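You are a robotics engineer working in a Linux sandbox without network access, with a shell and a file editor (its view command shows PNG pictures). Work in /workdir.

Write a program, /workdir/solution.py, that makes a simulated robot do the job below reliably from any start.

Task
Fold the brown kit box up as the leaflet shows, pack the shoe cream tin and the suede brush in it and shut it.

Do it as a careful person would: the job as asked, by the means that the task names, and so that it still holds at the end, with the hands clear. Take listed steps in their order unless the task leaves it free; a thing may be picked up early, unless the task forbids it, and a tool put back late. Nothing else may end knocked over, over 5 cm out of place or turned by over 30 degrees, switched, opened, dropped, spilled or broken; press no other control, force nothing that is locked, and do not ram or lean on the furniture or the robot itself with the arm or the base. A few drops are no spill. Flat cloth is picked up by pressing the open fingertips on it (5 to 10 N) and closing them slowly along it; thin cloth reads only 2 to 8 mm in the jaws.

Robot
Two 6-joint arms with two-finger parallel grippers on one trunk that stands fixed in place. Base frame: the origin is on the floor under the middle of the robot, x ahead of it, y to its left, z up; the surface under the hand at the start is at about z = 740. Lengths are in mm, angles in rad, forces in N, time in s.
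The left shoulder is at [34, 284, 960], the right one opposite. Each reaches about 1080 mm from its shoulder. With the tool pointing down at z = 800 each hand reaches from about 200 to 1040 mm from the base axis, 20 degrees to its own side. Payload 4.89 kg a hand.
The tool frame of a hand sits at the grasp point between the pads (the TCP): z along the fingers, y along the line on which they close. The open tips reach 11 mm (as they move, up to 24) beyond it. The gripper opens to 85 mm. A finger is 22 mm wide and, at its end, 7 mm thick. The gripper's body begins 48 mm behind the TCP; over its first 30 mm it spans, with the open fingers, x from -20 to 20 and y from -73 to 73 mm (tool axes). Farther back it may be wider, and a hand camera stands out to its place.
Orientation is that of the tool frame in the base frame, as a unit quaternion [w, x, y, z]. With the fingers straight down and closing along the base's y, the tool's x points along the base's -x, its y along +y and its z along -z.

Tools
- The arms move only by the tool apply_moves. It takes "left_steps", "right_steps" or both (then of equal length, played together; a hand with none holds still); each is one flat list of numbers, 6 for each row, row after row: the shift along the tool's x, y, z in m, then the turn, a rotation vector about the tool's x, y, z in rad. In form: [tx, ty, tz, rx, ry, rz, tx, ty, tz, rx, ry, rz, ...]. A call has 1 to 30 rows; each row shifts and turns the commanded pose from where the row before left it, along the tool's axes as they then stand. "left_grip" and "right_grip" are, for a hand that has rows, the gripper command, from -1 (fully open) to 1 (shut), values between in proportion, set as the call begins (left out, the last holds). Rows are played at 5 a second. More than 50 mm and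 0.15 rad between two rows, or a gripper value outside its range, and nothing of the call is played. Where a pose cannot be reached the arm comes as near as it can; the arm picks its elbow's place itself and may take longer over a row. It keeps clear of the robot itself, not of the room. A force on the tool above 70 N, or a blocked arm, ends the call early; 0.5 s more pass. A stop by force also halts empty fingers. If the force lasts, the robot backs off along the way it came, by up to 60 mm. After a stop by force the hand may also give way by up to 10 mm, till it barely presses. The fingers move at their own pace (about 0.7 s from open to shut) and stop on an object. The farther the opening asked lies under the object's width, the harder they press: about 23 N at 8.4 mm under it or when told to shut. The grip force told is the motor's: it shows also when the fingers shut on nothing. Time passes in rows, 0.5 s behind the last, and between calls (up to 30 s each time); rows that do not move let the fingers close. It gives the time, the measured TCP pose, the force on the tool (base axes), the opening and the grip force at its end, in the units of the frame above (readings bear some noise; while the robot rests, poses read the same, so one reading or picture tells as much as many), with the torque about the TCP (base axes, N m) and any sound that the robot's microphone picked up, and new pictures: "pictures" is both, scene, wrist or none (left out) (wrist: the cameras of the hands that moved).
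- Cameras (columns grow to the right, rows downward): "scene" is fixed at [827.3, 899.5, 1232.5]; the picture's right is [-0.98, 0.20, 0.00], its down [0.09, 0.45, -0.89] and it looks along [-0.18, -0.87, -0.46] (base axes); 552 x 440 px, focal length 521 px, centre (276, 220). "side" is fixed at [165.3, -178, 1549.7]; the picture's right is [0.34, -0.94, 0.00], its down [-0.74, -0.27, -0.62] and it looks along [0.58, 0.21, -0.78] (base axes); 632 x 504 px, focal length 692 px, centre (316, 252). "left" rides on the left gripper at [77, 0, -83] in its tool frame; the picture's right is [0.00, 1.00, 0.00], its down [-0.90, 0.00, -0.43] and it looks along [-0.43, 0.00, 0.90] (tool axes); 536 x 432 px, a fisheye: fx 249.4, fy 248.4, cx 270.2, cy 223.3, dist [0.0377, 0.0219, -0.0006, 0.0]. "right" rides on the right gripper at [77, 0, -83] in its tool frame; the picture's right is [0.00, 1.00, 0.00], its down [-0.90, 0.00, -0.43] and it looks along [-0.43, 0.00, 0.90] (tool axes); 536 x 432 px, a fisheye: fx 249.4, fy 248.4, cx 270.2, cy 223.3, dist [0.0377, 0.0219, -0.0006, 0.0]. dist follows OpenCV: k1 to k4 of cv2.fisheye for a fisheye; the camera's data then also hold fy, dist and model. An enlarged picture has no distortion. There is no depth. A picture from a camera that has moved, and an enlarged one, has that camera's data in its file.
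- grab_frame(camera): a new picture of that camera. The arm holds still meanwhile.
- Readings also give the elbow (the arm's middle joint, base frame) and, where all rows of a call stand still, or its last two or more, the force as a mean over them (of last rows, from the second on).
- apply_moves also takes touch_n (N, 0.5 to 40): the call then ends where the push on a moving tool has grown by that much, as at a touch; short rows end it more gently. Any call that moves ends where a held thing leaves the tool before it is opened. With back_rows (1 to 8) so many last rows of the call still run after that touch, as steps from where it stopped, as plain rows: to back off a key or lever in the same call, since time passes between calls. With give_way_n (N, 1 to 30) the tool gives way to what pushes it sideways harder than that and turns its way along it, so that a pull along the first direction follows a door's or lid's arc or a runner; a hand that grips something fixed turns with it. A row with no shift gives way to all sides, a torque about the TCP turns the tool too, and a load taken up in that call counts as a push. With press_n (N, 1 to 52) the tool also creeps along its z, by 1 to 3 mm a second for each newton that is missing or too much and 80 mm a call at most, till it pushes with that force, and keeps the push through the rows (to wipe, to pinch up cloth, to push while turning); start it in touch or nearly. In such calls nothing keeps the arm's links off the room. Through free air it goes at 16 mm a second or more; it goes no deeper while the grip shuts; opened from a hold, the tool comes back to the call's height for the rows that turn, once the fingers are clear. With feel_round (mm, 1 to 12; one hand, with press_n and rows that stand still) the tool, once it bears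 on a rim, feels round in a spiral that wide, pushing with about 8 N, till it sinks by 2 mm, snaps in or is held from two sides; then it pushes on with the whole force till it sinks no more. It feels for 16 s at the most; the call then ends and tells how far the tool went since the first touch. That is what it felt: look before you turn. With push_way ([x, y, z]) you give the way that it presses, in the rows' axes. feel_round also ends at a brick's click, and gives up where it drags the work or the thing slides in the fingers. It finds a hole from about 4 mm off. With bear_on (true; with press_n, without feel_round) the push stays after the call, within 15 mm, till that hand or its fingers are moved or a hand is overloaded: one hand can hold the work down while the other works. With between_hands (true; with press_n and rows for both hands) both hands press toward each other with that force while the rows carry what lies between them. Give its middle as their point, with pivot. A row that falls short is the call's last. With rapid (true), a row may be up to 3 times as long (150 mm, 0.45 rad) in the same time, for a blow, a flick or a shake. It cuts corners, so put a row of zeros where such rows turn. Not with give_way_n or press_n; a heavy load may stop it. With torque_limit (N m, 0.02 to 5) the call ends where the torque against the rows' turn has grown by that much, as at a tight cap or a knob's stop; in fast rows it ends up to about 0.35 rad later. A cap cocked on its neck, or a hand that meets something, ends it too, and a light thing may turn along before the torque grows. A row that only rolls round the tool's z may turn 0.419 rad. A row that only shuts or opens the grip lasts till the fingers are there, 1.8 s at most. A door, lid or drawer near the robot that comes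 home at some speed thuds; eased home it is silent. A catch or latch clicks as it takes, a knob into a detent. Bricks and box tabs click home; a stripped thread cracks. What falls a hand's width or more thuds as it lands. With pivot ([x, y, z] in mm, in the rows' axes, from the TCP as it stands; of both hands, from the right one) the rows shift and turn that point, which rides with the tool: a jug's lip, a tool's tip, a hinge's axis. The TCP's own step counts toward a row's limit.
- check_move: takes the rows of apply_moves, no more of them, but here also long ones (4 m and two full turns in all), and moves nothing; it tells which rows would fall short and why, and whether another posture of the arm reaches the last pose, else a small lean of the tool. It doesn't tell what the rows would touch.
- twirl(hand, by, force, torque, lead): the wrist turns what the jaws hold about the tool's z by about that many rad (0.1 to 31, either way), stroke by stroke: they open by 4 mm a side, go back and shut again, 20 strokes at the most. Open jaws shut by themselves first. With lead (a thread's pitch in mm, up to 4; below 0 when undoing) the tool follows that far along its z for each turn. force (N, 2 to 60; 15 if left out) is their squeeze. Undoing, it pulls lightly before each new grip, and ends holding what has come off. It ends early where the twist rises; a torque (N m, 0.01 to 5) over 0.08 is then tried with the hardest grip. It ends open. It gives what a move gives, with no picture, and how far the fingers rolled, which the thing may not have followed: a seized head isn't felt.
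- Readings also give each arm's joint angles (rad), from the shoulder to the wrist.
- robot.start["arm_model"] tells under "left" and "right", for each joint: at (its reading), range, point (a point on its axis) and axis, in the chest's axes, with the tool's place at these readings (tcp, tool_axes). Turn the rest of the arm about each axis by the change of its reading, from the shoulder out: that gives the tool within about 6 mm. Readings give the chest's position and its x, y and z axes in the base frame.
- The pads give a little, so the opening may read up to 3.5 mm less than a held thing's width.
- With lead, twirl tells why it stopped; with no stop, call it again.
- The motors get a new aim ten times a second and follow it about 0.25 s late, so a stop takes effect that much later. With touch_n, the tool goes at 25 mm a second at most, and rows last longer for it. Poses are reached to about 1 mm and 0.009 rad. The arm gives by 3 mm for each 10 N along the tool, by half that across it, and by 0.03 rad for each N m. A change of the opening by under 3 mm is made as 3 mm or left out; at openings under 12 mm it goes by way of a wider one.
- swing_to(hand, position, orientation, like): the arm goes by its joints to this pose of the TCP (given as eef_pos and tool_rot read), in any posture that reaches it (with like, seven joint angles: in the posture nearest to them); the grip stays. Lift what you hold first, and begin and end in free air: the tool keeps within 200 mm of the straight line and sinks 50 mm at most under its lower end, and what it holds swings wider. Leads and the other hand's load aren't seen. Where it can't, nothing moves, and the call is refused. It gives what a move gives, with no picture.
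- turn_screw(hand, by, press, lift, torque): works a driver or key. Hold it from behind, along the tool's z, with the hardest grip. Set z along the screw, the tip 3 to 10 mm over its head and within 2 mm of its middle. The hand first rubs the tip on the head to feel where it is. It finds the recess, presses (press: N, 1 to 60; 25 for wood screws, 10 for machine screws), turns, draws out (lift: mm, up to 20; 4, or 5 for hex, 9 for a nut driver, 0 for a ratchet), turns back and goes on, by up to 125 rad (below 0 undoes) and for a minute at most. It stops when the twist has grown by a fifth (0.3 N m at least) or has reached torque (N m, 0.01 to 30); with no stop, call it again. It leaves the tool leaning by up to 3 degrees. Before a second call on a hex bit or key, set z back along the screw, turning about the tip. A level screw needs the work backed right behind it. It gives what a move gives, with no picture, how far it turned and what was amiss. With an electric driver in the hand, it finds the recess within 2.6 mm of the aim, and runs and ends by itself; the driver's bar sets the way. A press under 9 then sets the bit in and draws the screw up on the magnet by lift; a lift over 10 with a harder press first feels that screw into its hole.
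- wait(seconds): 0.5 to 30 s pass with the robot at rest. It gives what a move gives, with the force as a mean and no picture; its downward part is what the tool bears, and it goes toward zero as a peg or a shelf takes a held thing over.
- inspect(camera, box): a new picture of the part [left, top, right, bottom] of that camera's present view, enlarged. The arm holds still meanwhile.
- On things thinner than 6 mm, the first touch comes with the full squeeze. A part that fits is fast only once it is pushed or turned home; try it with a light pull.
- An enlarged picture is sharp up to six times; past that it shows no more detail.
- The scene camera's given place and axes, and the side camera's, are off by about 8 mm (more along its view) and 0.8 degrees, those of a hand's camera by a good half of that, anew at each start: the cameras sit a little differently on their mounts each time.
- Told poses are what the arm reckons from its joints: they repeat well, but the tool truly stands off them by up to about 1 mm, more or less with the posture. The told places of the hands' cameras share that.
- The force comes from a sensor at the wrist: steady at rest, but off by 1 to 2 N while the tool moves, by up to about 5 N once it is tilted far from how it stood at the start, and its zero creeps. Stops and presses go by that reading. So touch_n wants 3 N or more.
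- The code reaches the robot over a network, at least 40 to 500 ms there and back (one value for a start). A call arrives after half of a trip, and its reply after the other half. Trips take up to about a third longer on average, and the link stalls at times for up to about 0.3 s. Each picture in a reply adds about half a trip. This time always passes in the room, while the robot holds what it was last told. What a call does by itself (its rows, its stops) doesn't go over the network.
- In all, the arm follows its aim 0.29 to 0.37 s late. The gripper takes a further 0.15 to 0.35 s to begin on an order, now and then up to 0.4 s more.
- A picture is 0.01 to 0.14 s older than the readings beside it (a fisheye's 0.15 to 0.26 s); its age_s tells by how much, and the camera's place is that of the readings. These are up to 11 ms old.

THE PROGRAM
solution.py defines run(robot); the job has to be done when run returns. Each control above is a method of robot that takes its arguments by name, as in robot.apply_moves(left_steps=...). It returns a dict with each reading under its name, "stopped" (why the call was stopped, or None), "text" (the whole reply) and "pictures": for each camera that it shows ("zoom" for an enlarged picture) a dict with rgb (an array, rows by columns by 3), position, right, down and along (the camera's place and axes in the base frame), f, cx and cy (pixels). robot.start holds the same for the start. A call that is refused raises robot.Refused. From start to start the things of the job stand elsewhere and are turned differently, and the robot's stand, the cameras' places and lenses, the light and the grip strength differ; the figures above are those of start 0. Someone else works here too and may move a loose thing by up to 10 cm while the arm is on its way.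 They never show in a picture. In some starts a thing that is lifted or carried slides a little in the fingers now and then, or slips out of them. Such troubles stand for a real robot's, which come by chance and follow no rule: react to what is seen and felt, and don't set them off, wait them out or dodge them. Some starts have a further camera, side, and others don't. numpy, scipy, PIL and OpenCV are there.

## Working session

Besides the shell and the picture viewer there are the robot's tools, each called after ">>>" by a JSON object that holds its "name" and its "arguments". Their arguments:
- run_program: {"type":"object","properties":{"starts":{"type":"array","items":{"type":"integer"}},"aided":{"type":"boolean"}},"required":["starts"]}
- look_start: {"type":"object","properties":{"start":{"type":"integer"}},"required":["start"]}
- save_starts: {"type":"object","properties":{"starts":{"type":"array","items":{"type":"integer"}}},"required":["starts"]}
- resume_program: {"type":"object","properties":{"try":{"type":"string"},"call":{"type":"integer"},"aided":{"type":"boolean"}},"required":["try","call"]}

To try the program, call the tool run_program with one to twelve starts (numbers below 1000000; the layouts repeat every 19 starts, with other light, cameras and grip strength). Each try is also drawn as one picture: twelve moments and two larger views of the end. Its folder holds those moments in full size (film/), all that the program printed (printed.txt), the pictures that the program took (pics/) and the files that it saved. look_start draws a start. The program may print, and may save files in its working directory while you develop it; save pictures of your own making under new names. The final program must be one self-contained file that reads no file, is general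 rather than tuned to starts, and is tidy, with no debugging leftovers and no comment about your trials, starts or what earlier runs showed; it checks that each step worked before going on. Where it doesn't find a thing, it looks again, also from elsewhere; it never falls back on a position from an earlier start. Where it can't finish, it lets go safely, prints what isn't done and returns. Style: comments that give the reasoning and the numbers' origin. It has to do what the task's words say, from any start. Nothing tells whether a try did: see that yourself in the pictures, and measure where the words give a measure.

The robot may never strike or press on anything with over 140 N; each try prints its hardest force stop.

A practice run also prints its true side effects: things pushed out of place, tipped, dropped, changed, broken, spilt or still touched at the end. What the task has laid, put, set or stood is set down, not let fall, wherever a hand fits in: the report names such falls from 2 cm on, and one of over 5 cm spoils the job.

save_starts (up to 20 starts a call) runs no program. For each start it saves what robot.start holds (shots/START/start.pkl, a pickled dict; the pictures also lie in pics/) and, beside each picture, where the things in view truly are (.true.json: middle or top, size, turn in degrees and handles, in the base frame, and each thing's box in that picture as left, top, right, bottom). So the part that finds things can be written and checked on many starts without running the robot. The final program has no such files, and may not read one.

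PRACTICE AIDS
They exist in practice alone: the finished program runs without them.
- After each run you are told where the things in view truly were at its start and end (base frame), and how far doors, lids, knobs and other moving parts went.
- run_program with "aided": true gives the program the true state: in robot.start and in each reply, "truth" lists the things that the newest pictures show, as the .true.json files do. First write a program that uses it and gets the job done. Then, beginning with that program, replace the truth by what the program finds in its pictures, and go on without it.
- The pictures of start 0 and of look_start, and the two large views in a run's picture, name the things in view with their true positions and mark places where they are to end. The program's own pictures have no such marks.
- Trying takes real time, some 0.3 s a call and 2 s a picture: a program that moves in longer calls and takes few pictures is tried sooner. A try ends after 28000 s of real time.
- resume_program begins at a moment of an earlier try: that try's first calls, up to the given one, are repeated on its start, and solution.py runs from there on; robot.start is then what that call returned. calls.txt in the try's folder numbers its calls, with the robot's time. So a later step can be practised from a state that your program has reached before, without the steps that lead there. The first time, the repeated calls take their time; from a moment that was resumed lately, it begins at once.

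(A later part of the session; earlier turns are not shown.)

```bash
cd /workdir; sed -n 232,315p dev/job.py
```

```text
    def hold(s, h, H, N, w, W):
        s.approach({h: shifted(H, UP * 25), w: W}, {h: 0, w: 0}); s.go(h, shifted(H, UP * 1.5)); s.bear(h, N)
    def hold_lid(s, h, H, N, w, W):
        a = s.angles['back wall']; p = apply(H, lowest(H[:3, :3]))
        if s.root == 'lid': return s.hold(h, H, N, w, W)
        def above(a): return shifted(H, apply(panel_frames({'back wall': a})['lid'], p) - p + UP * 1.5)
        s.approach({h: shifted(above(a), UP * 25), w: shifted(W, UP * 110)}, {h: 0, w: 0})
        s.go(h, [above(b) for b in np.linspace(a, 0, 6)], mm=10); s.bear(h, N); s.root = 'lid'; s.look(holding=True); s.go(w, W)
    def pry(s, w, Q, out, L, passes):
        s.go(w, Q(L + 8, 6), rest=2); s.settle(w); r = L + 1
        z = (s.here(w) - Q(L + 8, 0))[2, 3] if s.go(w, Q(L + 8, -6), mm=2, touch_n=4) else 0
        if z > 3.5: raise Failed('something lies beside the edge')
        for N, arc, extra in passes:
            s.go(w, [Q(r + 4, z), Q(r, z)], mm=3, rest=2)
            for _ in range(8):
                push = s.force(w) @ out
                if push > N - 1.5: break
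                r -= np.clip((N - push) / 3.5, .7, 3); s.go(w, Q(r, z), rest=2)
            def on(a, e): return Q(r - L * (1 - cs(a)) + CARD / 2 * sn(a) - e, z + L * sn(a))
            s.go(w, [on(a, extra * min(1, a / 20)) for a in arc], mm=6, rest=2)
            s.go(w, [on(a, extra * min(1, a / 20) - 2) for a in np.linspace(arc[-1], arc[-1] * .3, 5)] + [Q(r + 10, L * sn(arc[-1] * .3))], mm=10)
            r += 2
        return z

    def crease_ways(s, name):
        parent, hinge, out, _ = PANELS[name]; along = np.cross(UP, out); L, top, back, spots = CREASES[name.split()[-1]]
        root = 'lid' if parent == 'lid' else 'base'; cloud = s.cloud(without=(name, parent, *(n for n in PANELS if PANELS[n][0] == name)), root=root)
        def workers(origin):
            for h, cam, lean in itertools.product(HANDS, (1, -1), (0, 12, -12, 25, -25)):
                R = upright(cam * out, along, lean)
                def Q(r, z, R=R): return finger(R, origin + out * r + UP * z, (-11 * np.sign(R[:, 0] @ out), lowest(R)[1], 24))
                yield abs(lean) * 0.3, h, [Q(L + 8, 0), Q(L, 70), Q(*swung(L - 13, top))], 0, cloud, (h, Q)
        for spot in spots:
            origin = np.array([*hinge, 0.]) + along * spot
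            yield workers(origin), s.holders([(origin - out * back)[:2]], cloud)
    def crease(s, name):
        (w, Q), (h, H) = s.plan(s.crease_ways(name), name); parent, _, out, _ = PANELS[name]; L, top, *_ = CREASES[name.split()[-1]]; rho = L - 13
        (s.hold_lid if parent == 'lid' else s.hold)(h, H, 35, w, Q(L + 8, 55)); s.unsure = name,
        if s.angles.get(name, 0) < 6: z = s.pry(w, Q, out, L, [(14, (2, 10, 18, 25, 30), 2)])
        else: z = 0.5; s.go(w, Q(L + 8, z), mm=15)
        s.go(w, [Q(L + 6, z + .3), Q(L - 3, z + .3)] + [Q(L * cs(a) - e, L * sn(a) - d) for a, e, d in ((20, 4, 8), (30, 4, 9), (40, 3, 12))], mm=4)
        s.go(w, [Q(L * cs(55), L * sn(55) - 15), Q(L * cs(70), rho - 6)] + [Q(*swung(rho, a)) for a in np.linspace(90, top, 7)], mm=6, rest=2)
        end = shifted(Q(*swung(rho, top)), UP * z); s.go(w, shifted(Q(*swung(rho, top)), UP * np.clip((end - s.here(w))[2, 3], -4, 0) * (parent == 'lid')), rest=3)
        s.go(w, [Q(*swung(rho, a)) for a in np.linspace(top, 60, 6)] + [Q(L * cs(55) + 4, z) for z in (swung(rho, 60)[1], 70)], mm=14)
        s.angles[name] = 85; s.leave(name, *(['back wall'] if parent == 'lid' else []))
        return s.angles[name] > 70
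    def leave(s, *names):
        s.rise(120); s.look(*names); s.unsure = ()

    def ear_ways(s, name):
        _, (x, y), _, _ = PANELS[name]; sx, sy = np.sign([x, y]); cloud = s.cloud({name: 90})
        def workers():
            for h, cam in itertools.product(HANDS, (X, -X)):
                def Q(a, z=10, R=upright(cam, sx * X, 10)):
                    n = np.array([sx * cs(a), sy * sn(a), 0])
                    return finger(R, np.array([sx * (98 + z * sn(10) - 38 * sn(a)), sy * (78.2 + 38 * cs(a)), z]) + n * (CARD / 2 + abs(n) @ [11, 5.7, 0]))
                def N(x, z, R=upright(cam)): return finger(R, (sx * x, sy * 50, z))
                yield 0, h, [Q(a) for a in (-32, 0, 90, 160)] + [N(130, 35)], 0, None, (h, Q, N)
        for point in ((-sx * 30, -sy * 20), (-sx * 55, -sy * 45), (sx * 20, -sy * 55)): yield workers(), s.holders([point], cloud)
    def ear(s, name):
        (w, Q, N), (h, H) = s.plan(s.ear_ways(name), name)
        s.hold(h, H, 35, w, Q(-32, 75)); s.unsure = name, PANELS[name][0]; s.go(w, Q(-32, 7))
        def path(angles): return [Q(a, np.interp(a, (0, 95, 120, 160), (7, 22, 22, 14))) for a in angles]
        s.go(w, path(np.linspace(-10, 160, 14)), mm=14, rest=3)
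        s.go(w, path(np.linspace(160, 65, 6)) + [Q(65, 75)], mm=20)
        if 'back' in name:
            s.go(w, [N(130, 75), N(130, 35)]); s.go(w, N(106.5, 35), mm=6, rest=3); s.go(w, N(125, 35))
        s.angles[name] = 89; s.leave(name, PANELS[name][0])
        return s.angles[name] > 70

    def pinches(s, sx, ys, cloud):
        for h, y, cam, lean in itertools.product(HANDS, ys, (Y, -Y), (0, 14, 26)):
            R = rot(Y, -1.5 * sx) @ upright(cam, Y * np.sign(y), lean)
            H = finger(R, (sx * 96.5, y - np.sign(y) * lean * 0.3, 4), (lowest(R)[0] if lean else 0, 0, 24))
            yield lean * 0.2, h, [H], 45, cloud, (h, H)
    def front_ways(s):
        cloud = s.cloud(without=('base', 'left side', 'right side', 'left back ear', 'right back ear'))
        def workers(sx):
            for h, cam, turn in itertools.product(HANDS, (90, -90), (90, -90)):
                def Q(r, z, x=sx * 16, w=0, R=upright(heading(cam))): return finger(R, (x, -81.7 - r, z), (11 * np.sign(R[1, 0]), 0, tip_length(w)))
                def K(y, z, w=50, f=1, cam=cam, turn=turn):
                    inner = np.sign(upright(heading(cam + turn))[1, 1]); x = inner * upright(heading(cam))[0, 1] * 25 - sx * 10
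                    return finger(upright(heading(cam + turn * f)), (x, y, z), (0, inner * w / 2, tip_length(w)))
                yield 0, h, [Q(113, 0), Q(-45, 55, -sx * 10, 50), K(-43, 55, f=0.5), K(-40, 55), K(-50, 17)], 50, None, (h, Q, K, sx)
```

```bash
cd /workdir; cat dev/geo.py; cat dev/dbg.py; cat dev/sum.sh
```

```text
import itertools
import numpy as np
from scipy.spatial.transform import Rotation
from scipy.spatial import cKDTree
import cv2

X, Y, UP = np.eye(3)
HANDS = ('left', 'right')
OTHER = {'left': 'right', 'right': 'left'}

def sn(a): return np.sin(np.radians(a))
def cs(a): return np.cos(np.radians(a))
def heading(a): return np.array([cs(a), sn(a), 0.])
def unit(v): return np.asarray(v, float) / np.linalg.norm(v)
def rot(axis, a): return Rotation.from_rotvec(unit(axis) * np.radians(a)).as_matrix()
def pose(R=np.eye(3), p=(0, 0, 0)):
    T = np.eye(4); T[:3, :3] = R; T[:3, 3] = p
    return T
def inv(T): return pose(T[:3, :3].T, -T[:3, :3].T @ T[:3, 3])
def apply(T, P): return np.asarray(P, float) @ T[:3, :3].T + T[:3, 3]
def shifted(T, d): return pose(T[:3, :3], T[:3, 3] + d)
def axes(z, x):
    z = unit(z); x = unit(x - np.dot(x, z) * z)
    return np.column_stack([x, np.cross(z, x), z])
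def upright(camera, toward=X, lean=0): return axes(-(UP * cs(lean) + toward * sn(lean)), camera)
def step_between(A, B):
    D = inv(A) @ B
    return D[:3, 3], Rotation.from_matrix(D[:3, :3]).as_rotvec()

CARD = 2.7
def mirrored(half): return half + [(-x, y) for x, y in reversed(half)]
PANELS = {
    'base': (None, (0, 0), X, mirrored([(96.5, -81.7), (96.5, 81.7)])),
    'front wall': ('base', (0, -81.7), -Y, mirrored([(95, -81.7), (95, -132.7)])),
    'wall top': ('front wall', (0, -132.7), -Y, mirrored([(93, -132.7), (93, -139.3)])),
    'inner wall': ('wall top', (0, -139.3), -Y, mirrored([(93, -139.3), (90.5, -187.5), (72, -187.5), (67, -191), (39, -191), (33, -187.5)])),
    'back wall': ('base', (0, 81.7), Y, mirrored([(96, 81.7), (96, 132.7)])),
    'lid': ('back wall', (0, 132.7), Y, mirrored([(92, 132.7), (92, 285.8)])),
    'lid flap': ('lid', (0, 285.8), Y, mirrored([(87, 285.8), (87, 288), (74.5, 329)])),
}
SIDES = {'left': -1, 'right': 1}
for _side, _x in SIDES.items():
    PANELS[f'{_side} side'] = ('base', (96.5 * _x, 0), _x * X, [(96.5 * _x, -78.2), (147.7 * _x, -78.2), (147.7 * _x, 78.2), (96.5 * _x, 78.2)])
    PANELS[f'{_side} lid wing'] = ('lid', (92 * _x, 215), _x * X, [(x * _x, y) for x, y in ((92, 140), (102, 142), (110, 147), (118, 155), (125, 167), (135, 191), (135, 264), (92, 279))])
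    for _end, _y in (('front', -1), ('back', 1)):
        PANELS[f'{_side} {_end} ear'] = (f'{_side} side', (122 * _x, 78.2 * _y), _y * Y, [(x * _x, y * _y) for x, y in ((99, 78.2), (145.3, 78.2), (145.3, 118), (136, 137), (99, 137))])

def panel_frames(angles, root='base'):
    F = {}
    for name, (parent, hinge, out, _) in PANELS.items():
        if parent is None: F[name] = np.eye(4); continue
        R, p = rot(np.cross(out, UP), angles.get(name, 0)), np.array([*hinge, CARD / 2])
        F[name] = F[parent] @ pose(R, p - R @ p)
    back = inv(F[root])
    return {name: back @ T for name, T in F.items()}

def along_outline(outline, pitch):
    P = np.array(outline, float)
    return np.vstack([np.linspace(a, b, int(np.linalg.norm(b - a) / pitch) + 1, endpoint=False) for a, b in zip(P, np.roll(P, -1, 0))])
def panel_points(outline):
    P = np.array(outline, np.float32); (x0, y0), (x1, y1) = P.min(0), P.max(0)
    inner = [(x, y) for x in np.arange(x0, x1, 14.) for y in np.arange(y0, y1, 14.) if cv2.pointPolygonTest(P, (float(x), float(y)), False) > 0]
    P = np.vstack([along_outline(outline, 8), np.reshape(inner, (-1, 2))])
    return np.column_stack([P, np.full(len(P), CARD / 2)])
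POINTS = {name: panel_points(p[3]) for name, p in PANELS.items()}

def tip_length(w): return 24 - 0.92 * (56.9 - np.sqrt(57.15 ** 2 - (w / 2 - 5) ** 2))
def hand_balls(w):
    g, k = w / 2, 44 + w * 0.1
    fingers = [(0, s * y, z, r) for y, z, r in ((g + 2, 12 - w * .15, 12), (g + 4, -8 - w * .1, 13), (g * .8 + 14, -35, 21)) for s in (1, -1)]
    rest = [(0, s * y, z, r) for s in (1, -1) for y, z, r in ((k, -66, 23), (k - 5, -88, 22))]
    rest += [(0, 0, -80, 30), (0, 0, -125, 42), (81, 0, -96, 22), (55, 0, -112, 12), (-38, 0, -100, 27), (0, 0, -165, 44), (0, 0, -205, 44), (0, 0, -242, 50), (0, 0, -275, 46)]
    return np.array(fingers + rest, float)
FINGER_BALLS = 2

class Arm:
    def __init__(s, hand):
        s.side = 1 if hand == 'left' else -1; s.shoulder = np.array([60, 420. * s.side, 960])
    def solve(s, T):
        z = T[:3, 2]; W = T[:3, 3] - 242 * z; d = W - s.shoulder
        e = heading(np.degrees(np.arctan2(d[1], d[0]) + s.side * np.arcsin(min(1, 134 / np.hypot(*d[:2])))))
        l = np.array([-e[1], e[0], 0]); n = -s.side * l
        a = unit(np.cross(z, l)); V = W - 100 * a; U = V - 127 * n
        q = np.array([(U - s.shoulder) @ e, (U - s.shoulder)[2]]); D = np.linalg.norm(q); Dc = np.clip(D, 40, 816)
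        al = np.arctan2(q[1], q[0]) + np.arccos((425 ** 2 + Dc ** 2 - 392 ** 2) / (2 * 425 * Dc))
        E = s.shoulder + 425 * (np.cos(al) * e + np.sin(al) * UP)
        roll = np.degrees(np.arctan2(a @ T[:3, 1], -a @ T[:3, 0]))
        return W, V, U, E, n, roll, min(817 - D, D - 200)
    def roll(s, T): return s.solve(T)[5]
    def body(s, T, w):
        W, V, U, E, n, roll, reach = s.solve(T); H = hand_balls(w); H[:, :3] = apply(T, H[:, :3])
        def link(A, B, r, k): return np.column_stack([np.linspace(A, B, k), np.full(k, r)])
        return np.vstack([H, link(W, V + (V - W) * .25, 46, 4), link(V, U - n * 20, 48, 4), link(U, E, 48, 8), link(E + n * 131, s.shoulder + n * 138, 65, 7)]), min(2 * (172 - abs(roll)), reach - 4)
    def blend(s, A, B):
        ra, rb = s.roll(A), s.roll(B)
        turn = max(abs(rb - ra), np.degrees(np.linalg.norm(step_between(A, B)[1])))
        n = int(max(np.linalg.norm(B[:3, 3] - A[:3, 3]) / 30, turn / 7.5)) + 1
        path = []
        for f in np.arange(1, n) / n:
            M = A + (B - A) * f; M[:3, :3] = axes(M[:3, 2], X)
            path.append(M @ pose(rot(UP, ra + (rb - ra) * f - s.roll(M))))
        return path + [B]
ARM = {h: Arm(h) for h in HANDS}
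def gap(A, B): return (np.linalg.norm(A[:, None, :3] - B[None, :, :3], axis=2) - A[:, None, 3] - B[None, :, 3]).min()

import sys,pickle,time,inspect,builtins,traceback,os
from job import *
SHORT={'left side':'LS','right side':'RS','left front ear':'LFE','right front ear':'RFE','left back ear':'LBE','right back ear':'RBE','front wall':'FW','wall top':'WT','inner wall':'IW','back wall':'BW','lid':'LID','lid flap':'FLAP','left lid wing':'LW','right lid wing':'RW'}
def fmt(v): return '('+','.join(f'{x:.1f}' for x in v)+')'
_log=open('log.txt','w')
def log(*a): builtins.print(*a,file=_log,flush=True)
class Dbg:
    n=0; truth=None; shown=None; label=''; looks=0
    def call(s,name,**k):
        s.n+=1; r=super().call(name,**k)
        if r.get('truth'): s.truth={**(s.truth or {}),**{t['name']:t for t in r['truth']}}; s.fresh={t['name'] for t in r['truth']}
        ex=[l for l in r['text'].split('\n') if not l.startswith(('left_','right_','chest','time_s','stopped in','stops so far')) and 'joints allow' not in l]
        if name=='apply_moves' and (r['stopped'] or ex): log(f'  ![{s.n}]',(r['stopped'] or '')[:100],' | '.join(ex)[:110])
        return r
    def tangles(s): return {n[14:]:t['now'] for n,t in (s.truth or {}).items() if 'now' in t and n in s.fresh}
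    def terr(s):
        if not s.truth or s.box is None: return ''
        A={**s.angles,**s.tangles()}; F=panel_frames(A,s.root); P=[];Q=[]
        for n,(par,h,o,_) in PANELS.items():
            if n in('left side','right side','front wall','back wall','lid','lid flap') and 'brown kit box '+n in s.fresh: P.append(apply(F[n],[*h,1.35])[:2]); Q.append(s.truth['brown kit box '+n]['pivot'][:2])
        if len(P)<2: return ''
        P=np.array(P,float); Q=np.array(Q,float); p=P-P.mean(0); q=Q-Q.mean(0)
        R=rot(UP,np.degrees(np.arctan2((p[:,0]*q[:,1]-p[:,1]*q[:,0]).sum(),(p*q).sum())))
        D=inv(s.box)@pose(R,[*(Q.mean(0)-R[:2,:2]@P.mean(0)),740]); return 'd'+fmt([*D[:2,3],yaw_of(D)])
    def changes(s):
        A=s.tangles(); s.shown=s.shown or {}; out=[f'{SHORT[n]}={a:.0f}' for n,a in sorted(A.items()) if abs(a-s.shown.get(n,0))>1.5]
        s.shown.update({n:a for n,a in A.items() if abs(a-s.shown.get(n,0))>1.5}); return ' '.join(out)
    def move(s,h,path,*a,**k):
        try: return super().move(h,path,*a,**k)
        finally:
            f=[x for x in inspect.stack(0)[1:5] if x.function not in('go','grip')][0]
            if s.box is not None and f.function!='follow': log(f' [{s.n}] {f.function}:{f.lineno}',h[0].upper()+fmt(apply(s.here(h),[0,0,24])),'F'+fmt(s.force(h)),f'w{s.width(h):.0f}' if s.width(h)>1 else '',s.changes(),s.terr())
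    def plan(s,ways,what):
        m,p=s.best(ways); log(f' plan {what} {m:.0f}',[(x[0][0],round(np.degrees(np.arccos(min(1,-x[1][2,2])))) if isinstance(x[1],np.ndarray) else '') for x in ([] if p is None else [p] if isinstance(p[0],str) else p)])
        if m<0: raise Failed('no room for the hands at the '+what)
        return p
    def note(s,what,*a): log(' ',what,*[np.round(x[:4] if np.ndim(x) else x,2) for x in a]) if what!='look' or a[0]<.8 else None
    def look(s,*names,**k):
        before=(s.box,dict(s.angles),s.root); super().look(*names,**k); A=s.tangles(); D=inv(before[0])@s.box
        log(f' [{s.n}] LOOK',s.root[0],fmt([*D[:2,3],yaw_of(D)]),s.terr(),' '.join(f'{SHORT[n]}={a:.0f}/{A.get(n,-99):.0f}' for n,a in s.angles.items() if n in names or abs(a-A.get(n,a))>6))
    def say(s,text):
        log(' RETRY',text); s.retries=getattr(s,'retries',0)+1
        if s.retries>s.most: raise SystemError('too many retries')
    def state(s): return {k:v for k,v in s.__dict__.items() if k not in('robot','last','views','truth')}
def drive(robot,cls=Folder,resume=None,until=None,most=4):
    Dbg.most=most
    s=type('J',(Dbg,cls),{})(robot); s.fresh=set(); states={}; first=0
    if resume: first=resume[1]; s.__dict__.update(pickle.load(open(f'/workdir/runs/{resume[0]}/states.pkl','rb'))[first]); s.aim={h:s.at(h) for h in HANDS}
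    for i,job in enumerate(s.steps()):
        label=job[0].label
        if i<first: continue
        states[i]=pickle.loads(pickle.dumps(s.state())); pickle.dump(states,open('states.pkl','wb'))
        if until is not None and i>until: break
        log(f'== {i} {label} @{s.n} t={s.last["time_s"]:.0f} cpu={time.process_time():.0f}')
        try: ok=s.attempt(*job)
        except Failed as e: ok=False; log('FAILED',e)
        except Exception: ok=False; log(traceback.format_exc())
        if not ok: log('NOT OK',label); builtins.print('not ok',i,label); break
        if i==0: log('  table',round(s.table,1),s.terr(),np.round(s.edges).tolist(),list(s.things))
    log('END',s.n,f't={s.last["time_s"]:.0f}',' '.join(f'{SHORT[n]}={a:.0f}' for n,a in sorted(s.tangles().items())))
#!/bin/bash
# sum.sh RUN : one line per notable event
for d in /workdir/runs/$1_start*; do echo "## $(basename $d)"; grep -h "RETRY\|  room\|END\|NOT OK\|Error\|limit\|blocked" $d/log.txt | cut -c1-130; done
```

```bash
cd /workdir; cat dev/see.py
```

```text
from geo import *
from scipy.ndimage import map_coordinates

BROWN = 0.19
def sample(image, uv):
    return map_coordinates(image, np.reshape(uv, (-1, 2)).T[::-1], order=1).reshape(uv.shape[:-1])
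def flat_pose(x, y, z, yaw): return pose(rot(UP, yaw), [x, y, z])
def yaw_of(T): return np.degrees(np.arctan2(T[1, 0], T[0, 0]))

class Camera:
    def __init__(s, name):
        s.mount = np.zeros(6); s.grey = None
        s.doubt = np.repeat([4, 0.5] if name in HANDS else [10, 1], 3)

class View:
    def __init__(s, camera, picture):
        s.camera, s.lens = camera, picture
        s.told = pose(axes(picture['along'], picture['right']), picture['position'])
        rgb = cv2.GaussianBlur(picture['rgb'].astype(np.float32), (0, 0), 0.7); s.bright = rgb.mean(2)
        lit = (s.bright > 70) & (s.bright < 235)
        grey = camera.grey or np.percentile(rgb[lit, 0] / (rgb[lit, 2] + 1), 20); s.grey = grey
        s.warm = rgb[..., 0] - grey * rgb[..., 2]; s.brown = s.warm / (s.bright + 20)
        s.seen = ((s.bright > 45) | (s.brown > 0.3)).astype(np.float32)
    def pixels(s, P):
        m = s.camera.mount; c = s.lens
        x, y, z = np.moveaxis(apply(inv(s.told @ pose(Rotation.from_rotvec(np.radians(m[3:])).as_matrix(), m[:3])), P), -1, 0)
        r = np.hypot(x, y) + 1e-9; t = np.minimum(np.arctan2(r, z), 1.45)
        d = t * (1 + sum(k * t ** (2 * i + 2) for i, k in enumerate(c['dist']))) if c.get('model') == 'fisheye' else np.tan(t)
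        return np.stack([c['cx'] + c['f'] * d * x / r, c['cy'] + c.get('fy', c['f']) * d * y / r], -1)

class Plan:
    """A square grid on a level plane."""
    def __init__(s, centre, z, half, pitch):
        s.pitch, s.corner, s.z = pitch, np.array(centre[:2]) - half, z; line = np.arange(0, 2 * half, pitch)
        s.points = np.dstack([*np.meshgrid(s.corner[0] + line, s.corner[1] + line), np.full((len(line),) * 2, z)])
    def mean(s, views, image, least=1):
        total, count = np.zeros((2, *s.points.shape[:2]), np.float32)
        for v in views:
            uv = v.pixels(s.points); seen = sample(v.seen, uv)
            total += seen * sample(image(v).astype(np.float32), uv); count += seen
        return np.where(count > least - 0.5, total / np.maximum(count, 0.5), np.nan)
    def match(s, image, inside, around, yaws, half):
        """The place and yaw at which a shape stands out best: its mean less that of its surround."""
        n = int(half / s.pitch); line = np.arange(-n, n + 1) * s.pitch; x, y = np.meshgrid(line, line); best = (-1, None)
        known = np.isfinite(image).astype(np.float32); image = np.nan_to_num(image).astype(np.float32)
        for yaw in yaws:
            u, v = x * cs(yaw) + y * sn(yaw), y * cs(yaw) - x * sn(yaw); a = inside(u, v); means = []
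            for mask in (a, around(u, v) & ~a):
                total, count = (cv2.filter2D(m, -1, (mask / mask.sum()).astype(np.float32), borderType=cv2.BORDER_CONSTANT) for m in (image, known))
                means.append((total / np.maximum(count, 0.01), count))
            _, score, _, at = cv2.minMaxLoc((means[0][0] - means[1][0]) * np.minimum(1, np.minimum(means[0][1], means[1][1]) / 0.8))
            if score > best[0]: best = score, flat_pose(*s.corner + s.pitch * np.array(at), s.z, yaw)
        return best

RIM = {n: np.array([[*p, z] for z in (0, CARD) for p in along_outline(P[3], 7)]).reshape(2, -1, 3) for n, P in PANELS.items()}
def rims(box, angles, root='base'):
    F = panel_frames(angles, root); return [apply(box @ F[n], RIM[n]) for n in PANELS]
def silhouette(outlines, shape):
    mask = np.zeros(shape, np.uint8)
    for o in outlines:
        for ring in (*o, np.vstack([o[0], o[0][:1], o[1][:1], o[1][::-1]])): cv2.fillPoly(mask, [np.round(ring * 16).astype(np.int32)], 1, shift=4)
    return mask

def covered(view, outlines): return silhouette([view.pixels(o) for o in outlines], view.bright.shape)

def find_blank(views, table):
    plan = Plan((650, 0), table, 650, 8)
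    flat = silhouette([o[..., :2] / 2 + 250 for o in rims(np.eye(4), {})], (500, 500)); wide = cv2.dilate(flat, np.ones((25, 25)))
    def shape(mask): return lambda u, v: sample(mask, np.dstack([u, v]) / 2 + 250) > 0
    return plan.match(plan.mean(views, lambda v: (v.brown > BROWN) & (v.brown < 0.52)), shape(flat), shape(wide), range(0, 360, 3), 380)

def board(leaflet, more=0):
    P = along_outline([(-210 - more, -more), (210 + more, -more), (210 + more, 297 + more), (-210 - more, 297 + more)], 20)
    return apply(leaflet, np.stack([np.column_stack([P[:, 0], P[:, 1] * sn(27), P[:, 1] * cs(27)])] * 2))

def find_leaflet(views, box):
    def white(v): return np.clip(v.bright / np.percentile(v.bright, 99) * 4 - 2.6, 0, 1)
    plan = Plan(box[:3, 3], box[2, 3], 700, 7); image = plan.mean(views, white, 2); whites = [white(v) for v in views]
    def contrast(T):
        means = []
        for P in (board(T, -8), board(T, 12)):
            seen, value = np.array([[sample(m, v.pixels(P[0])) for m in (v.seen, w)] for v, w in zip(views, whites)]).sum(0); means.append(value.sum() / (seen.sum() + 50))
        return means[0] - means[1]
    found = [plan.match(image, lambda u, v: (abs(u) < 210) & (v > 0) & (v < 21), lambda u, v: (abs(u) < 260) & (abs(v) < 21), range(a, a + 30, 2), 265)[1] for a in range(0, 360, 30)]
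    return max(((contrast(T), T) for T in found), key=lambda f: f[0])

def find_edges(views, box):
    plan = Plan(box[:3, 3], box[2, 3], 500, 4); warm = plan.mean(views, lambda v: v.brown, 3)
    warm[cv2.dilate((warm > 0.13).astype(np.uint8), np.ones((5, 5))) > 0] = np.nan
    slope = np.nan_to_num(np.dstack(np.gradient(np.clip(warm, 0, 0.04))[::-1])).reshape(-1, 2); P = plan.points.reshape(-1, 3) - box[:3, 3]
    def best(yaws):
        lines = []
        for yaw in yaws:
            n = heading(yaw); d = P @ n; profile = np.bincount((d[d > 0] / 4).astype(int), slope[d > 0] @ n[:2])
            profile = np.convolve(profile, [-.5, -.5, 0, 1, 1, 0, -.5, -.5], 'same'); lines.append((profile.max(), yaw, 4 * profile.argmax() + n @ box[:3, 3]))
        return max(lines)
    first = best(np.arange(90, 270, 0.5))
    return [first, best([first[1] + 90, first[1] - 90])]

THINGS = {'suede brush': (85, 30, 24), 'shoe cream tin': (54, 54, 21)}
def body(name, T, more=0):
    length, width, height = THINGS[name]; a, b = length / 2 + more, width / 2 + more
    ring = [heading(k) * a for k in range(0, 360, 20)] if length == width else [(a, b, 0), (-a, b, 0), (-a, -b, 0), (a, -b, 0)]
    return apply(T, np.array([ring, ring + UP * height]))
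def find_thing(views, name, centre, half, hidden):
    length, width, height = THINGS[name]; table = centre[2]; maps = {}
    for v in views:
        glare = v.bright > 1.2 * cv2.medianBlur(v.bright.astype(np.uint8), 101)
        maps[v] = ((v.brown > 0.25) | glare & (length == width)) & (cv2.dilate(covered(v, hidden), np.ones((5, 5))) == 0)
    def shape(more):
        if length == width: return lambda u, v: np.hypot(u, v) < width / 2 + more
        return lambda u, v: (abs(u) < length / 2 + more) & (abs(v) < width / 2 + more)
    yaws = range(0, 180, 10)
    for half, pitch in ((half, 5), (80, 1.5)):
        plan = Plan(centre, table + height - 1, half, pitch)
        score, T = plan.match(plan.mean(views, maps.get), shape(0), shape(12), yaws if length != width else [0], 64)
        centre, yaws = T[:3, 3], yaw_of(T) + np.arange(-8, 9, 2)
    return score, flat_pose(*centre[:2], table, yaw_of(T))

def edge_matches(view, outlines, reach):
    """Where the picture's card ends, along the normals of the model's silhouette."""
    uv = [view.pixels(o) for o in outlines]; mask = silhouette(uv, view.bright.shape).astype(np.float32)
    tangent = np.vstack([np.roll(o[1], -1, 0) - o[1] for o in uv]); before = np.vstack([o[1] - np.roll(o[1], 1, 0) for o in uv])
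    length = np.linalg.norm(tangent, axis=1) + 1e-6; straight = (tangent * before).sum(1) > 0.95 * length * np.linalg.norm(before, axis=1)
    normal = tangent[:, ::-1] * [1, -1] / length[:, None]; uv = np.concatenate(uv, 1); count = len(normal)
    index = np.tile(np.arange(count), 2); normal = np.vstack([normal, -normal])
    face = (((uv[1] - uv[0])[index] * normal).sum(1) > 0).astype(int); p = uv[face, index]
    def across(image, steps, keep=slice(None)): return sample(image, p[keep, None] + normal[keep, None] * np.array(steps)[:, None])
    keep = np.tile(straight & (length > 1), 2) & (across(mask, (2.5, 4.5, 7)).max(1) < 0.1) & (across(mask, (-2, -4)).min(1) > 0.9)
    steps = np.arange(-reach - 4, reach + 4.1, 0.5); brown, warm, bright = (across(m, steps, keep) for m in (view.brown, view.warm, view.bright))
    inside, outside = slice(0, -12), slice(12, None)
    step = (brown[:, inside] > BROWN + 0.04) & (brown[:, outside] < BROWN - 0.04) & (bright[:, outside] > 0.3 * bright[:, inside] + 10)
    drop = np.maximum(warm[:, 5:-7] - warm[:, 7:-5], 0) * step
    middle = steps[6:-6]; peak = np.argmax(drop * (1 - 0.5 * abs(middle) / (reach + 1)), 1)
    weight = drop ** 2 * (abs(middle - middle[peak, None]) < 2); found = weight.sum(1) > 0
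    offset = (weight * middle).sum(1) / np.maximum(weight.sum(1), 1e-9)
    in_sight = bright[:, abs(steps) < 5].min(1) > 45
    face, index, normal, p = face[keep], index[keep], normal[keep], p[keep]
    return face[found], index[found], normal[found], ((p * normal).sum(1) + offset)[found], offset[found], index[in_sight], (found & (abs(offset) < 2))[in_sight]

def fit(views, box, angles, free={}, root='base', calibrate=False, reaches=(16, 12, 8, 5, 4, 3)):
    cameras = list({id(v.camera): v.camera for v in views}.values()) if calibrate else []
    start = np.concatenate([[*box[:3, 3], yaw_of(box)], [angles.get(n, 0) for n in free], *[c.mount for c in cameras]])
    doubt = np.concatenate([[30, 30, 3 if calibrate else 1e-3, 10], list(free.values()), *[c.doubt for c in cameras]])
    def unpack(q):
        for i, c in enumerate(cameras): c.mount = q[4 + len(free) + 6 * i:][:6]
        return flat_pose(*q[:4]), {**angles, **dict(zip(free, q[4:]))}
    q = start.copy()
    for reach in reaches:
        outlines = rims(*unpack(q), root); matches = [edge_matches(v, outlines, reach) for v in views]
        def misses(q):
            P = np.concatenate(rims(*unpack(q), root), 1)
            return np.concatenate([(v.pixels(P[face, index]) * normal).sum(1) - edge for v, (face, index, normal, edge, *_) in zip(views, matches)])
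        r = misses(q); J = np.column_stack([misses(q + 0.05 * e) - r for e in np.eye(len(q))]) / 0.05; d = np.zeros(len(q))
        for _ in range(6):
            w = 0.3 / (1 + ((r + J @ d) / (reach / 4)) ** 2); H = J.T @ (J * w[:, None]) + np.diag(doubt ** -2.)
            d = -np.linalg.solve(H, J.T @ (w * r) + (q - start) / doubt ** 2)
        q = q + d
    box, angles = unpack(q); good = np.concatenate([m[-1] for m in matches])
    return box, angles, good.mean() if len(good) else 0, np.sqrt(np.diag(np.linalg.inv(H))), r + J @ d

def evidence(view): return np.where(view.brown > BROWN, 1, -view.seen).astype(np.float32)
def search_box(views, box, angles, root):
    F = panel_frames(angles, root); P = np.vstack([apply(F[n], POINTS[n]) for n in PANELS])[::11]
    steps = np.arange(-140, 141, 10.); shifts = np.array([(x, y, 0) for x in steps for y in steps]); maps = [evidence(v) for v in views]; best = (-1e9, box)
    for turn in range(-60, 61, 5):
        T = box @ pose(rot(UP, turn)); Q = apply(T, P) + shifts[:, None]
        score = sum(sample(m, v.pixels(Q)).mean(1) for v, m in zip(views, maps))
        if score.max() > best[0]: best = score.max(), shifted(T, shifts[score.argmax()])
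    return best[1]
def search_angle(views, box, angles, root, name, choices):
    maps = [evidence(v) for v in views]
    def score(a):
        outlines = rims(box, {**angles, name: a}, root)
        return sum((covered(v, outlines) * m).sum() for v, m in zip(views, maps)) - 3 * abs(a - angles.get(name, 0))
    return max(choices, key=score)
```

```bash
cd /workdir; sed -n '/== 7/,/RETRY/p' runs/042_start9/log.txt | cut -c1-150 | head -70; grep "^==" runs/042_start{9,10,12}/log.txt | grep "== 7"
```

```text
== 7 front wall rolled over @138 t=367 cpu=56
 plan front wall 22 [('r', ''), ('l', 14)]
 [144] LOOK b (-0.4,0.2,-0.1) d(0.0,0.4,-0.1) 
 [145] front:320 L(-97.2,14.7,6.7) F(0.3,0.0,0.5) w45  d(0.0,0.4,-0.1)
 [146] front:320 L(-97.2,14.8,6.5) F(0.2,0.4,0.6) w3 LS=91 d(-0.6,0.5,0.1)
 [147] bear:231 L(-97.1,14.9,4.4) F(0.3,-1.6,34.1) w3  d(-0.6,0.5,0.1)
 [150] LOOK b (-0.9,0.3,0.1) d(0.3,0.2,0.0) 
 [151] pry:241 R(-16.6,-207.3,6.6) F(-1.0,-0.3,0.0)   d(0.3,0.2,0.0)
  ![152] stopped in row 6 (right hand): the force on the tool changed by as much as was asked; the commanded  
 [152] pry:242 R(-15.6,-207.8,-0.3) F(0.2,-0.5,0.0)   d(0.4,0.4,-0.1)
 [153] pry:245 R(-16.0,-199.4,-0.5) F(0.5,-2.7,-0.6)   d(0.4,0.4,-0.1)
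 [154] pry:249 R(-15.8,-199.2,-0.4) F(0.6,-8.4,1.6)   d(0.4,0.4,-0.1)
 [155] pry:249 R(-15.6,-198.8,-0.4) F(1.7,-10.3,2.2)   d(0.3,1.1,0.2)
 [156] pry:249 R(-15.6,-198.5,-0.4) F(2.4,-9.8,2.4)   d(0.3,1.1,0.2)
 [157] pry:249 R(-15.3,-198.2,-0.4) F(3.1,-13.6,3.2)   d(0.3,1.4,0.2)
 [158] pry:251 R(-14.9,-187.3,37.3) F(3.0,-9.9,2.1)  FW=7 IW=14 WT=15 d(0.0,2.6,0.6)
 [159] pry:252 R(-15.9,-203.1,11.3) F(1.1,0.5,-0.3)  FW=0 IW=1 WT=1 d(0.0,2.6,0.6)
 [160] pry:245 R(-16.0,-197.1,-0.7) F(0.8,-3.6,0.8)   d(0.0,2.6,0.6)
 [161] pry:249 R(-16.0,-197.1,-0.6) F(2.1,-7.0,1.8)   d(-0.1,2.8,0.7)
 [162] pry:249 R(-15.9,-196.9,-0.6) F(1.1,-10.9,2.9)   d(-0.1,2.8,0.7)
 [163] pry:251 R(-15.1,-146.6,86.6) F(-0.0,-1.5,0.1)  FW=48 IW=9 WT=11 d(0.4,3.5,0.8)
 [164] pry:252 R(-15.7,-203.1,30.4) F(1.2,0.1,-0.2)  FW=22 IW=1 WT=3 d(0.4,3.5,0.8)
 [165] front:324 R(11.1,-204.8,19.6) F(1.0,0.7,-0.6) w51  d(0.3,3.3,0.9)
 [166] front:325 R(11.8,-102.3,92.7) F(1.5,-1.4,-0.7) w50 FW=77 IW=6 LFE=89 WT=9 d(0.3,3.3,0.9)
 [167] front:326 R(11.7,-93.0,94.9) F(1.2,-0.8,-1.5) w51 FW=82 d(0.3,3.3,0.9)
 [168] front:326 R(11.5,-81.0,93.4) F(0.2,-1.1,0.9) w51 FW=90 RFE=90 d(0.3,3.3,0.9)
 [169] front:326 R(11.6,-70.8,89.4) F(0.3,-3.4,3.1) w51 IW=12 LFE=91 RFE=92 WT=15 d(0.3,3.3,0.9)
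 [170] front:326 R(11.8,-61.1,83.5) F(0.2,-2.3,3.6) w51 LFE=92 RFE=94 WT=28 d(0.3,3.3,0.9)
 [171] front:326 R(11.6,-53.6,75.3) F(0.9,-2.3,4.0) w51 IW=18 RFE=96 WT=39 d(0.3,3.3,0.9)
 [172] front:326 R(11.3,-48.6,64.8) F(0.8,-2.0,3.6) w51 IW=38 WT=37 d(0.3,3.3,0.9)
 [173] front:326 R(11.9,-46.5,55.1) F(1.2,-1.7,6.4) w51 IW=50 LFE=95 RS=81 WT=40 d(0.3,3.3,0.9)
 [174] front:327 R(36.1,-64.3,52.3) F(-0.3,-0.6,2.7) w51 LFE=90 WT=45 d(0.3,3.3,0.9)
 [175] reach:330 R(36.2,-63.6,42.0) F(-1.6,0.2,4.6) w52 IW=65 RFE=94 RS=83 d(0.4,3.2,0.8)
 [176] reach:330 R(36.3,-61.2,36.5) F(-0.0,0.8,3.8) w46 IW=77 RFE=92 d(0.4,3.2,0.8)
 [177] reach:330 R(36.6,-62.6,30.0) F(-1.0,2.0,4.9) w41 IW=91 RFE=90 d(0.4,3.2,0.8)
 [178] reach:330 R(36.4,-66.4,22.6) F(0.5,1.7,3.8) w32 IW=103 RS=86 d(0.4,3.2,0.8)
 [179] reach:330 R(36.5,-67.5,12.3) F(1.0,2.9,2.9) w29 IW=110 d(0.2,3.1,0.7)
 [180] front:336 R(36.0,-76.6,10.4) F(0.1,4.7,-0.8) w9 IW=121 RS=88 WT=58 d(-0.1,2.1,0.2)
 [181] front:341 R(36.2,-75.3,14.4) F(0.7,3.1,-2.1) w25 IW=117 WT=48 d(-0.0,1.9,0.2)
 [182] front:341 R(36.5,-75.6,70.3) F(1.4,-0.3,-0.4) w24 FW=52 IW=67 LFE=88 RFE=87 RS=79 WT=29 d(0.1,1.5,0.1)
 [183] front:342 R(36.1,-74.6,67.2) F(0.6,-3.9,6.0) w15  d(0.1,1.5,0.1)
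 [184] front:344 R(35.6,-72.5,54.1) F(2.4,3.8,-0.2)  FW=38 IW=89 RFE=97 RS=88 WT=37 d(0.2,1.7,0.0)
 [185] front:344 R(35.5,-72.4,53.8) F(2.6,2.0,8.3)   d(0.1,1.5,0.1)
 [186] front:344 R(35.6,-71.8,53.6) F(0.9,1.3,17.7)  LFE=94 RFE=102 d(0.1,1.5,0.1)
 [187] front:344 R(35.8,-71.3,53.3) F(0.8,0.9,21.3)  LFE=101 RFE=107 d(0.1,1.5,0.1)
 [188] front:344 R(35.7,-70.5,53.2) F(-0.4,1.2,27.2)  FW=40 LFE=110 RFE=113 d(-0.0,1.6,0.2)
  ![189] stopped in row 5 (right hand): the held thing left the tool; the commanded pose is now the measured  
 [189] front:346 R(34.9,-73.9,72.4) F(0.2,4.9,-5.6)  FW=44 IW=73 LFE=88 RFE=87 RS=79 WT=30 d(-0.0,1.7,0.2)
 [190] front:347 L(-98.8,14.8,-0.0) F(-1.3,2.3,18.6) w34 FW=42 IW=67 LS=81 WT=29 d(1.2,1.3,-0.1)
 [194] LOOK b (1.0,0.7,0.1) d(-0.2,0.3,-0.3) FW=33/42 WT=90/29 IW=90/67
 RETRY front wall rolled over: not yet
runs/042_start9/log.txt:== 7 front wall rolled over @138 t=367 cpu=56
runs/042_start10/log.txt:== 7 front wall rolled over @139 t=415 cpu=47
runs/042_start12/log.txt:== 7 front wall rolled over @152 t=386 cpu=86
```

```bash
cd /workdir; sed -n '/== 7/,/== 8/p' runs/042_start6/log.txt | cut -c1-150 | head -70; cat runs/042_start6/../041*/log.txt | head -0
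```

```text
== 7 front wall rolled over @141 t=396 cpu=45
 plan front wall 19 [('r', ''), ('l', 2)]
 [146] LOOK b (0.0,0.3,0.0) d(-0.1,1.9,0.2) RBE=81/88
 [147] front:320 L(-96.0,30.4,3.6) F(-0.2,0.6,0.0) w45  d(-0.1,1.9,0.2)
 [148] front:320 L(-96.3,30.3,4.9) F(0.7,0.1,3.9) w3 LS=91 d(-0.2,2.0,0.2)
 [149] bear:231 L(-96.3,30.3,4.8) F(1.3,-1.1,34.3) w3  d(-0.2,2.0,0.2)
 [152] LOOK b (-0.0,-0.5,-0.1) d(-0.2,2.4,0.3) RBE=81/88
 [153] pry:241 R(-16.6,-207.0,6.6) F(-0.1,-0.2,-0.1)   d(-0.2,2.4,0.3)
  ![154] stopped in row 6 (right hand): the force on the tool changed by as much as was asked; the commanded  
 [154] pry:242 R(-16.1,-206.4,0.8) F(-0.4,0.0,0.0)   d(-0.2,2.4,0.3)
 [155] pry:245 R(-15.9,-200.1,1.0) F(0.0,-0.1,-0.2)   d(-0.2,2.4,0.3)
 [156] pry:249 R(-16.0,-197.6,0.7) F(1.1,-3.2,-0.4)   d(-0.2,2.4,0.3)
 [157] pry:249 R(-15.8,-197.3,0.8) F(1.9,-9.9,1.6)   d(-0.1,2.6,0.3)
 [158] pry:249 R(-15.7,-197.0,0.6) F(1.9,-9.4,1.5)   d(-0.3,3.2,0.1)
 [159] pry:249 R(-15.6,-196.8,0.6) F(1.4,-10.2,1.7)   d(-0.6,3.7,0.2)
 [160] pry:249 R(-15.6,-196.4,0.7) F(3.3,-12.5,2.2)   d(-0.5,3.8,0.3)
 [161] pry:251 R(-15.4,-185.3,38.9) F(4.6,-10.6,2.7)  FW=6 IW=14 WT=16 d(-0.6,4.5,0.6)
 [162] pry:252 R(-15.9,-202.2,11.4) F(-0.0,0.6,-0.6)  FW=1 IW=1 WT=4 d(-0.6,4.5,0.6)
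 [163] pry:245 R(-16.0,-195.6,1.1) F(0.6,-3.7,-0.3)   d(-0.6,4.5,0.6)
 [164] pry:249 R(-15.9,-195.5,0.9) F(0.6,-6.8,0.7)   d(-0.6,4.5,0.6)
 [165] pry:249 R(-15.9,-195.4,0.9) F(1.5,-10.5,2.0)   d(-0.4,4.7,0.7)
 [166] pry:251 R(-17.1,-145.0,87.7) F(-0.6,-2.0,-0.7)  FW=48 IW=9 WT=12 d(-0.4,4.7,0.7)
 [167] pry:252 R(-16.0,-201.1,31.0) F(0.0,0.0,0.0)  FW=22 IW=1 WT=4 d(-0.4,4.7,0.7)
 [168] front:324 R(10.0,-206.7,19.8) F(-0.3,0.2,0.2) w50  d(-0.4,4.7,0.7)
 [169] front:325 R(8.6,-103.5,92.7) F(0.5,-1.8,0.6) w50 FW=74 IW=7 WT=11 d(-0.4,4.7,0.7)
 [170] front:326 R(8.7,-94.0,94.9) F(0.6,-1.5,-0.8) w50 FW=80 d(-0.4,4.7,0.7)
 [171] front:326 R(8.7,-83.0,93.5) F(0.1,-1.4,1.1) w50 FW=87 d(-0.4,4.7,0.7)
 [172] front:326 R(8.6,-71.9,90.1) F(0.6,-2.3,3.1) w50 FW=90 IW=10 RFE=92 WT=15 d(-0.4,4.7,0.7)
 [173] front:326 R(8.4,-61.3,84.1) F(1.0,-2.1,4.6) w50 IW=13 LFE=94 RFE=94 WT=28 d(-0.4,4.7,0.7)
 [174] front:326 R(8.4,-54.1,75.3) F(-0.9,-2.2,4.3) w51 RFE=97 WT=43 d(-0.4,4.7,0.7)
 [175] front:326 R(8.4,-48.8,65.4) F(0.6,-1.1,4.7) w50 IW=25 WT=48 d(-0.4,4.7,0.7)
 [176] front:326 R(8.0,-46.8,54.5) F(0.3,1.0,6.0) w51 LFE=90 RS=84 WT=63 d(-0.4,4.7,0.7)
 [177] front:327 R(34.0,-64.4,52.9) F(0.1,0.5,1.6) w50 FW=78 IW=23 RFE=89 RS=87 WT=79 d(-0.4,4.7,0.7)
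 [178] reach:330 R(34.0,-63.9,43.3) F(-1.0,1.3,6.5) w51 IW=29 RS=90 WT=84 d(-0.4,4.7,0.7)
  ![179] stopped in row 4 (right hand): the held thing left the tool; the commanded pose is now the measured  
 [179] reach:330 R(34.0,-62.7,40.0) F(0.7,1.4,2.1) w44 FW=83 IW=31 RFE=91 WT=85 d(-0.6,4.5,0.6)
 [180] reach:330 R(33.8,-62.3,34.3) F(-1.5,0.6,4.8) w44 IW=40 WT=83 d(-0.6,4.5,0.6)
 [181] reach:330 R(34.4,-64.7,25.5) F(-0.5,2.1,2.1) w38 FW=88 RFE=90 WT=95 d(-0.7,4.3,0.6)
 [182] reach:330 R(35.0,-67.5,19.7) F(-1.2,2.5,4.2) w32 IW=52 WT=97 d(-0.5,4.2,0.6)
 [183] reach:330 R(35.3,-68.5,10.1) F(0.4,3.0,3.5) w28 IW=62 d(-0.4,4.1,0.5)
 [184] front:336 R(34.9,-76.2,10.8) F(-1.9,8.0,4.2) w9 FW=90 IW=110 RS=88 WT=70 d(-0.5,3.3,0.0)
 [185] front:341 R(34.7,-76.4,12.5) F(0.2,-0.3,-0.8) w24 IW=102 WT=77 d(-0.4,3.2,-0.1)
 [186] front:341 R(34.9,-76.1,68.5) F(-0.2,-0.1,-0.6) w24  d(-0.4,3.2,-0.1)
 [187] front:342 R(34.8,-73.7,62.8) F(0.1,-0.2,-0.4)   d(-0.4,3.2,-0.1)
  ![188]  heard: click, click
 [188] front:344 R(34.6,-74.2,55.6) F(-1.4,-1.5,3.7)  IW=98 WT=81 d(-0.4,3.2,-0.1)
 [189] front:344 R(34.6,-73.5,55.1) F(-1.6,-0.2,11.8)   d(-0.4,3.2,-0.1)
 [190] front:344 R(34.8,-73.1,54.3) F(-1.5,-2.1,20.8)  IW=92 WT=87 d(-0.4,3.2,-0.1)
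 [191] front:344 R(34.8,-73.0,54.0) F(-1.7,-4.3,26.7)  IW=89 WT=90 d(-0.4,3.2,-0.1)
 [192] front:346 R(35.7,-74.6,75.0) F(0.3,0.1,-0.5)   d(-0.4,3.2,-0.1)
 [193] front:347 L(-99.1,30.9,0.5) F(-1.2,3.7,19.1) w32  d(0.2,3.1,0.2)
 [197] LOOK b (0.7,-1.0,0.2) d(-0.2,3.0,0.2) FW=91/89
== 8 back wall up @197 t=518 cpu=48
```

```bash
cd /workdir; for r in 040_start2 042_start6; do echo "## $r"; sed -n '/== 15/,/RETRY\|END/p' runs/$r/log.txt | cut -c1-150 | head -40; done; grep -h END runs/039*/log.txt runs/040_start5/log.txt
```

```text
## 040_start2
== 15 lid shut @322 t=710 cpu=84
 plan lid 22 [('l', ''), ('r', '')]
  look 0.18 [3.54 3.   0.   0.49]
 [327] LOOK b (0.0,0.9,-0.1) d(-0.9,-1.5,-0.2) IW=90/98
 [328] hold:233 R(-0.7,-83.6,54.0) F(0.1,-1.3,0.5)   d(-0.9,-1.5,-0.2)
 [329] bear:231 R(-0.2,-86.3,49.8) F(-0.4,-2.1,23.5)   d(-0.9,-1.5,-0.2)
 [330] shut:465 L(0.4,94.6,187.2) F(0.4,-0.1,0.4)  BW=84 LID=6 d(-0.7,-1.7,-0.1)
 [331] shut:465 L(0.9,30.4,163.7) F(0.3,0.3,1.5)  BW=90 LID=28 d(-0.6,-1.2,-0.1)
 [332] shut:465 L(0.8,-5.2,123.0) F(0.9,0.0,1.1)  LW=88 LID=52 d(-0.6,-1.4,-0.1)
 [333] shut:465 L(1.1,-14.4,102.3) F(0.3,-0.4,1.5)  LID=63 RW=87 d(-0.6,-1.3,-0.1)
 [334] shut:466 R(-0.7,-74.5,67.0) F(-0.5,-3.0,0.1)  FLAP=100 d(-0.3,-1.3,0.1)
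 [335] shut:467 L(1.3,-16.3,94.2) F(-0.4,-0.8,1.7)  LID=67 FLAP=109 d(-0.5,-1.2,0.0)
 [336] shut:467 R(-0.6,-76.2,62.0) F(0.2,-1.3,0.2)  FLAP=107 d(-0.5,-1.2,0.0)
 [337] shut:467 L(1.2,-17.2,88.6) F(0.5,-0.7,2.6)  LID=70 d(-0.1,-0.9,-0.1)
 [338] shut:467 R(-0.4,-77.6,56.3) F(-0.5,-1.1,1.0)  FLAP=105 d(-0.1,-0.9,-0.1)
 [339] shut:467 L(1.3,-18.8,80.5) F(-0.3,0.4,2.1)  LID=75 d(-0.3,-0.8,-0.0)
 [340] shut:467 R(-1.0,-78.6,54.6) F(1.1,-1.6,5.6)  FLAP=103 d(-0.2,-0.9,-0.1)
 [341] shut:468 R(-0.7,-159.2,94.1) F(0.9,-0.5,-0.4)  FLAP=97 d(-0.3,-0.8,-0.0)
 [342] shut:470 L(1.1,-19.4,72.8) F(0.6,-0.2,2.1)  LID=79 d(-0.1,-0.8,-0.2)
 [343] shut:470 L(0.9,-19.6,63.8) F(0.4,-1.2,1.3)  LID=84 FLAP=94 d(0.0,-0.9,-0.1)
 [344] shut:470 L(0.9,-19.9,58.8) F(0.9,-1.6,2.3)  LID=87 FLAP=92 d(-0.1,-0.8,-0.2)
 [345] shut:470 L(0.8,-18.6,54.7) F(1.1,-0.9,2.4)  LID=90 FLAP=90 d(0.0,-0.7,-0.1)
 [346] shut:472 L(1.5,-19.3,69.9) F(1.0,-0.7,0.0)   d(0.0,-0.7,-0.1)
 [350] LOOK b (0.5,0.4,0.3) d(-0.5,-1.1,-0.4) IW=90/97 LID=98/90
END 350 t=758 BW=90 FW=90 IW=97 LFE=90 LW=88 LS=90 LID=90 FLAP=90 RFE=90 RW=88 RS=89 WT=82
## 042_start6
== 15 lid shut @346 t=944 cpu=97
 plan lid 22 [('l', ''), ('r', '')]
  look 0.5 [0.56 0.47 0.   0.23]
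 [352] LOOK b (-0.2,0.2,-0.0) d(0.5,2.1,0.1) RFE=83/90
 [353] hold:233 R(-0.5,-83.8,54.2) F(0.2,0.1,0.9)   d(0.5,2.1,0.1)
 [354] bear:231 R(-0.0,-86.2,49.0) F(-0.7,-2.7,24.7)   d(0.5,2.1,0.1)
 [355] shut:476 L(-0.1,71.3,183.2) F(0.7,1.1,-1.1)  BW=90 LID=10 d(0.6,2.5,0.3)
 [356] shut:477 L(-0.5,-14.7,102.3) F(1.1,0.6,0.7)  LID=65 d(0.4,2.6,0.3)
 [357] shut:478 R(0.6,-73.9,67.0) F(0.2,-0.4,0.7)  FLAP=103 d(0.5,2.7,0.3)
 [358] shut:479 L(-0.5,-17.2,94.3) F(0.5,0.5,1.3)  LID=69 FLAP=105 d(0.6,2.9,0.3)
 [359] shut:479 R(0.5,-76.8,60.9) F(0.5,-0.3,1.2)  FLAP=102 d(0.8,2.9,0.3)
 [360] shut:479 L(-0.4,-18.4,88.2) F(-0.0,0.9,1.0)  LID=72 d(0.7,2.9,0.3)
 [361] shut:479 R(0.6,-77.0,55.5) F(0.1,-0.6,1.5)   d(0.7,2.9,0.3)
 [362] shut:479 L(-0.2,-19.3,80.6) F(0.2,1.6,1.2)  LID=76 d(0.8,2.9,0.3)
 [363] shut:479 R(0.6,-78.1,54.5) F(0.4,-0.6,7.2)  FLAP=99 d(0.6,2.9,0.3)
 [364] shut:480 R(1.2,-159.1,93.4) F(0.7,0.3,0.6)  FLAP=97 d(0.6,2.9,0.3)
 [365] shut:482 L(-0.6,-19.9,72.0) F(0.9,0.4,0.3)  LID=81 d(0.7,2.8,0.3)
 [366] shut:482 L(-0.8,-20.2,63.8) F(0.2,-0.2,1.0)  LID=86 FLAP=93 d(0.8,2.8,0.3)
 [367] shut:482 L(0.2,-19.6,58.1) F(-0.3,-0.2,0.7)  LID=90 FLAP=92 d(0.7,2.9,0.3)
 [368] shut:482 L(-0.0,-19.5,54.3) F(-0.1,-0.3,1.3)  LID=92 d(0.7,2.9,0.3)
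 [369] shut:484 L(-0.7,-20.1,70.3) F(-0.1,-0.2,-0.6)  BW=87 LID=86 d(0.6,3.0,0.3)
 [373] LOOK b (0.2,1.9,0.3) d(0.5,2.4,0.1) LFE=82/90 RFE=81/90 LID=51/53
 RETRY lid shut: not yet
END 380 t=964 BW=90 FW=89 IW=92 LBE=90 LW=89 LS=91 LID=93 FLAP=88 RBE=90 RW=88 RS=90 WT=87
END 376 t=902 BW=89 FW=90 IW=95 LFE=90 LW=88 LS=90 LID=92 FLAP=88 RFE=90 RW=88 RS=89 WT=84
```

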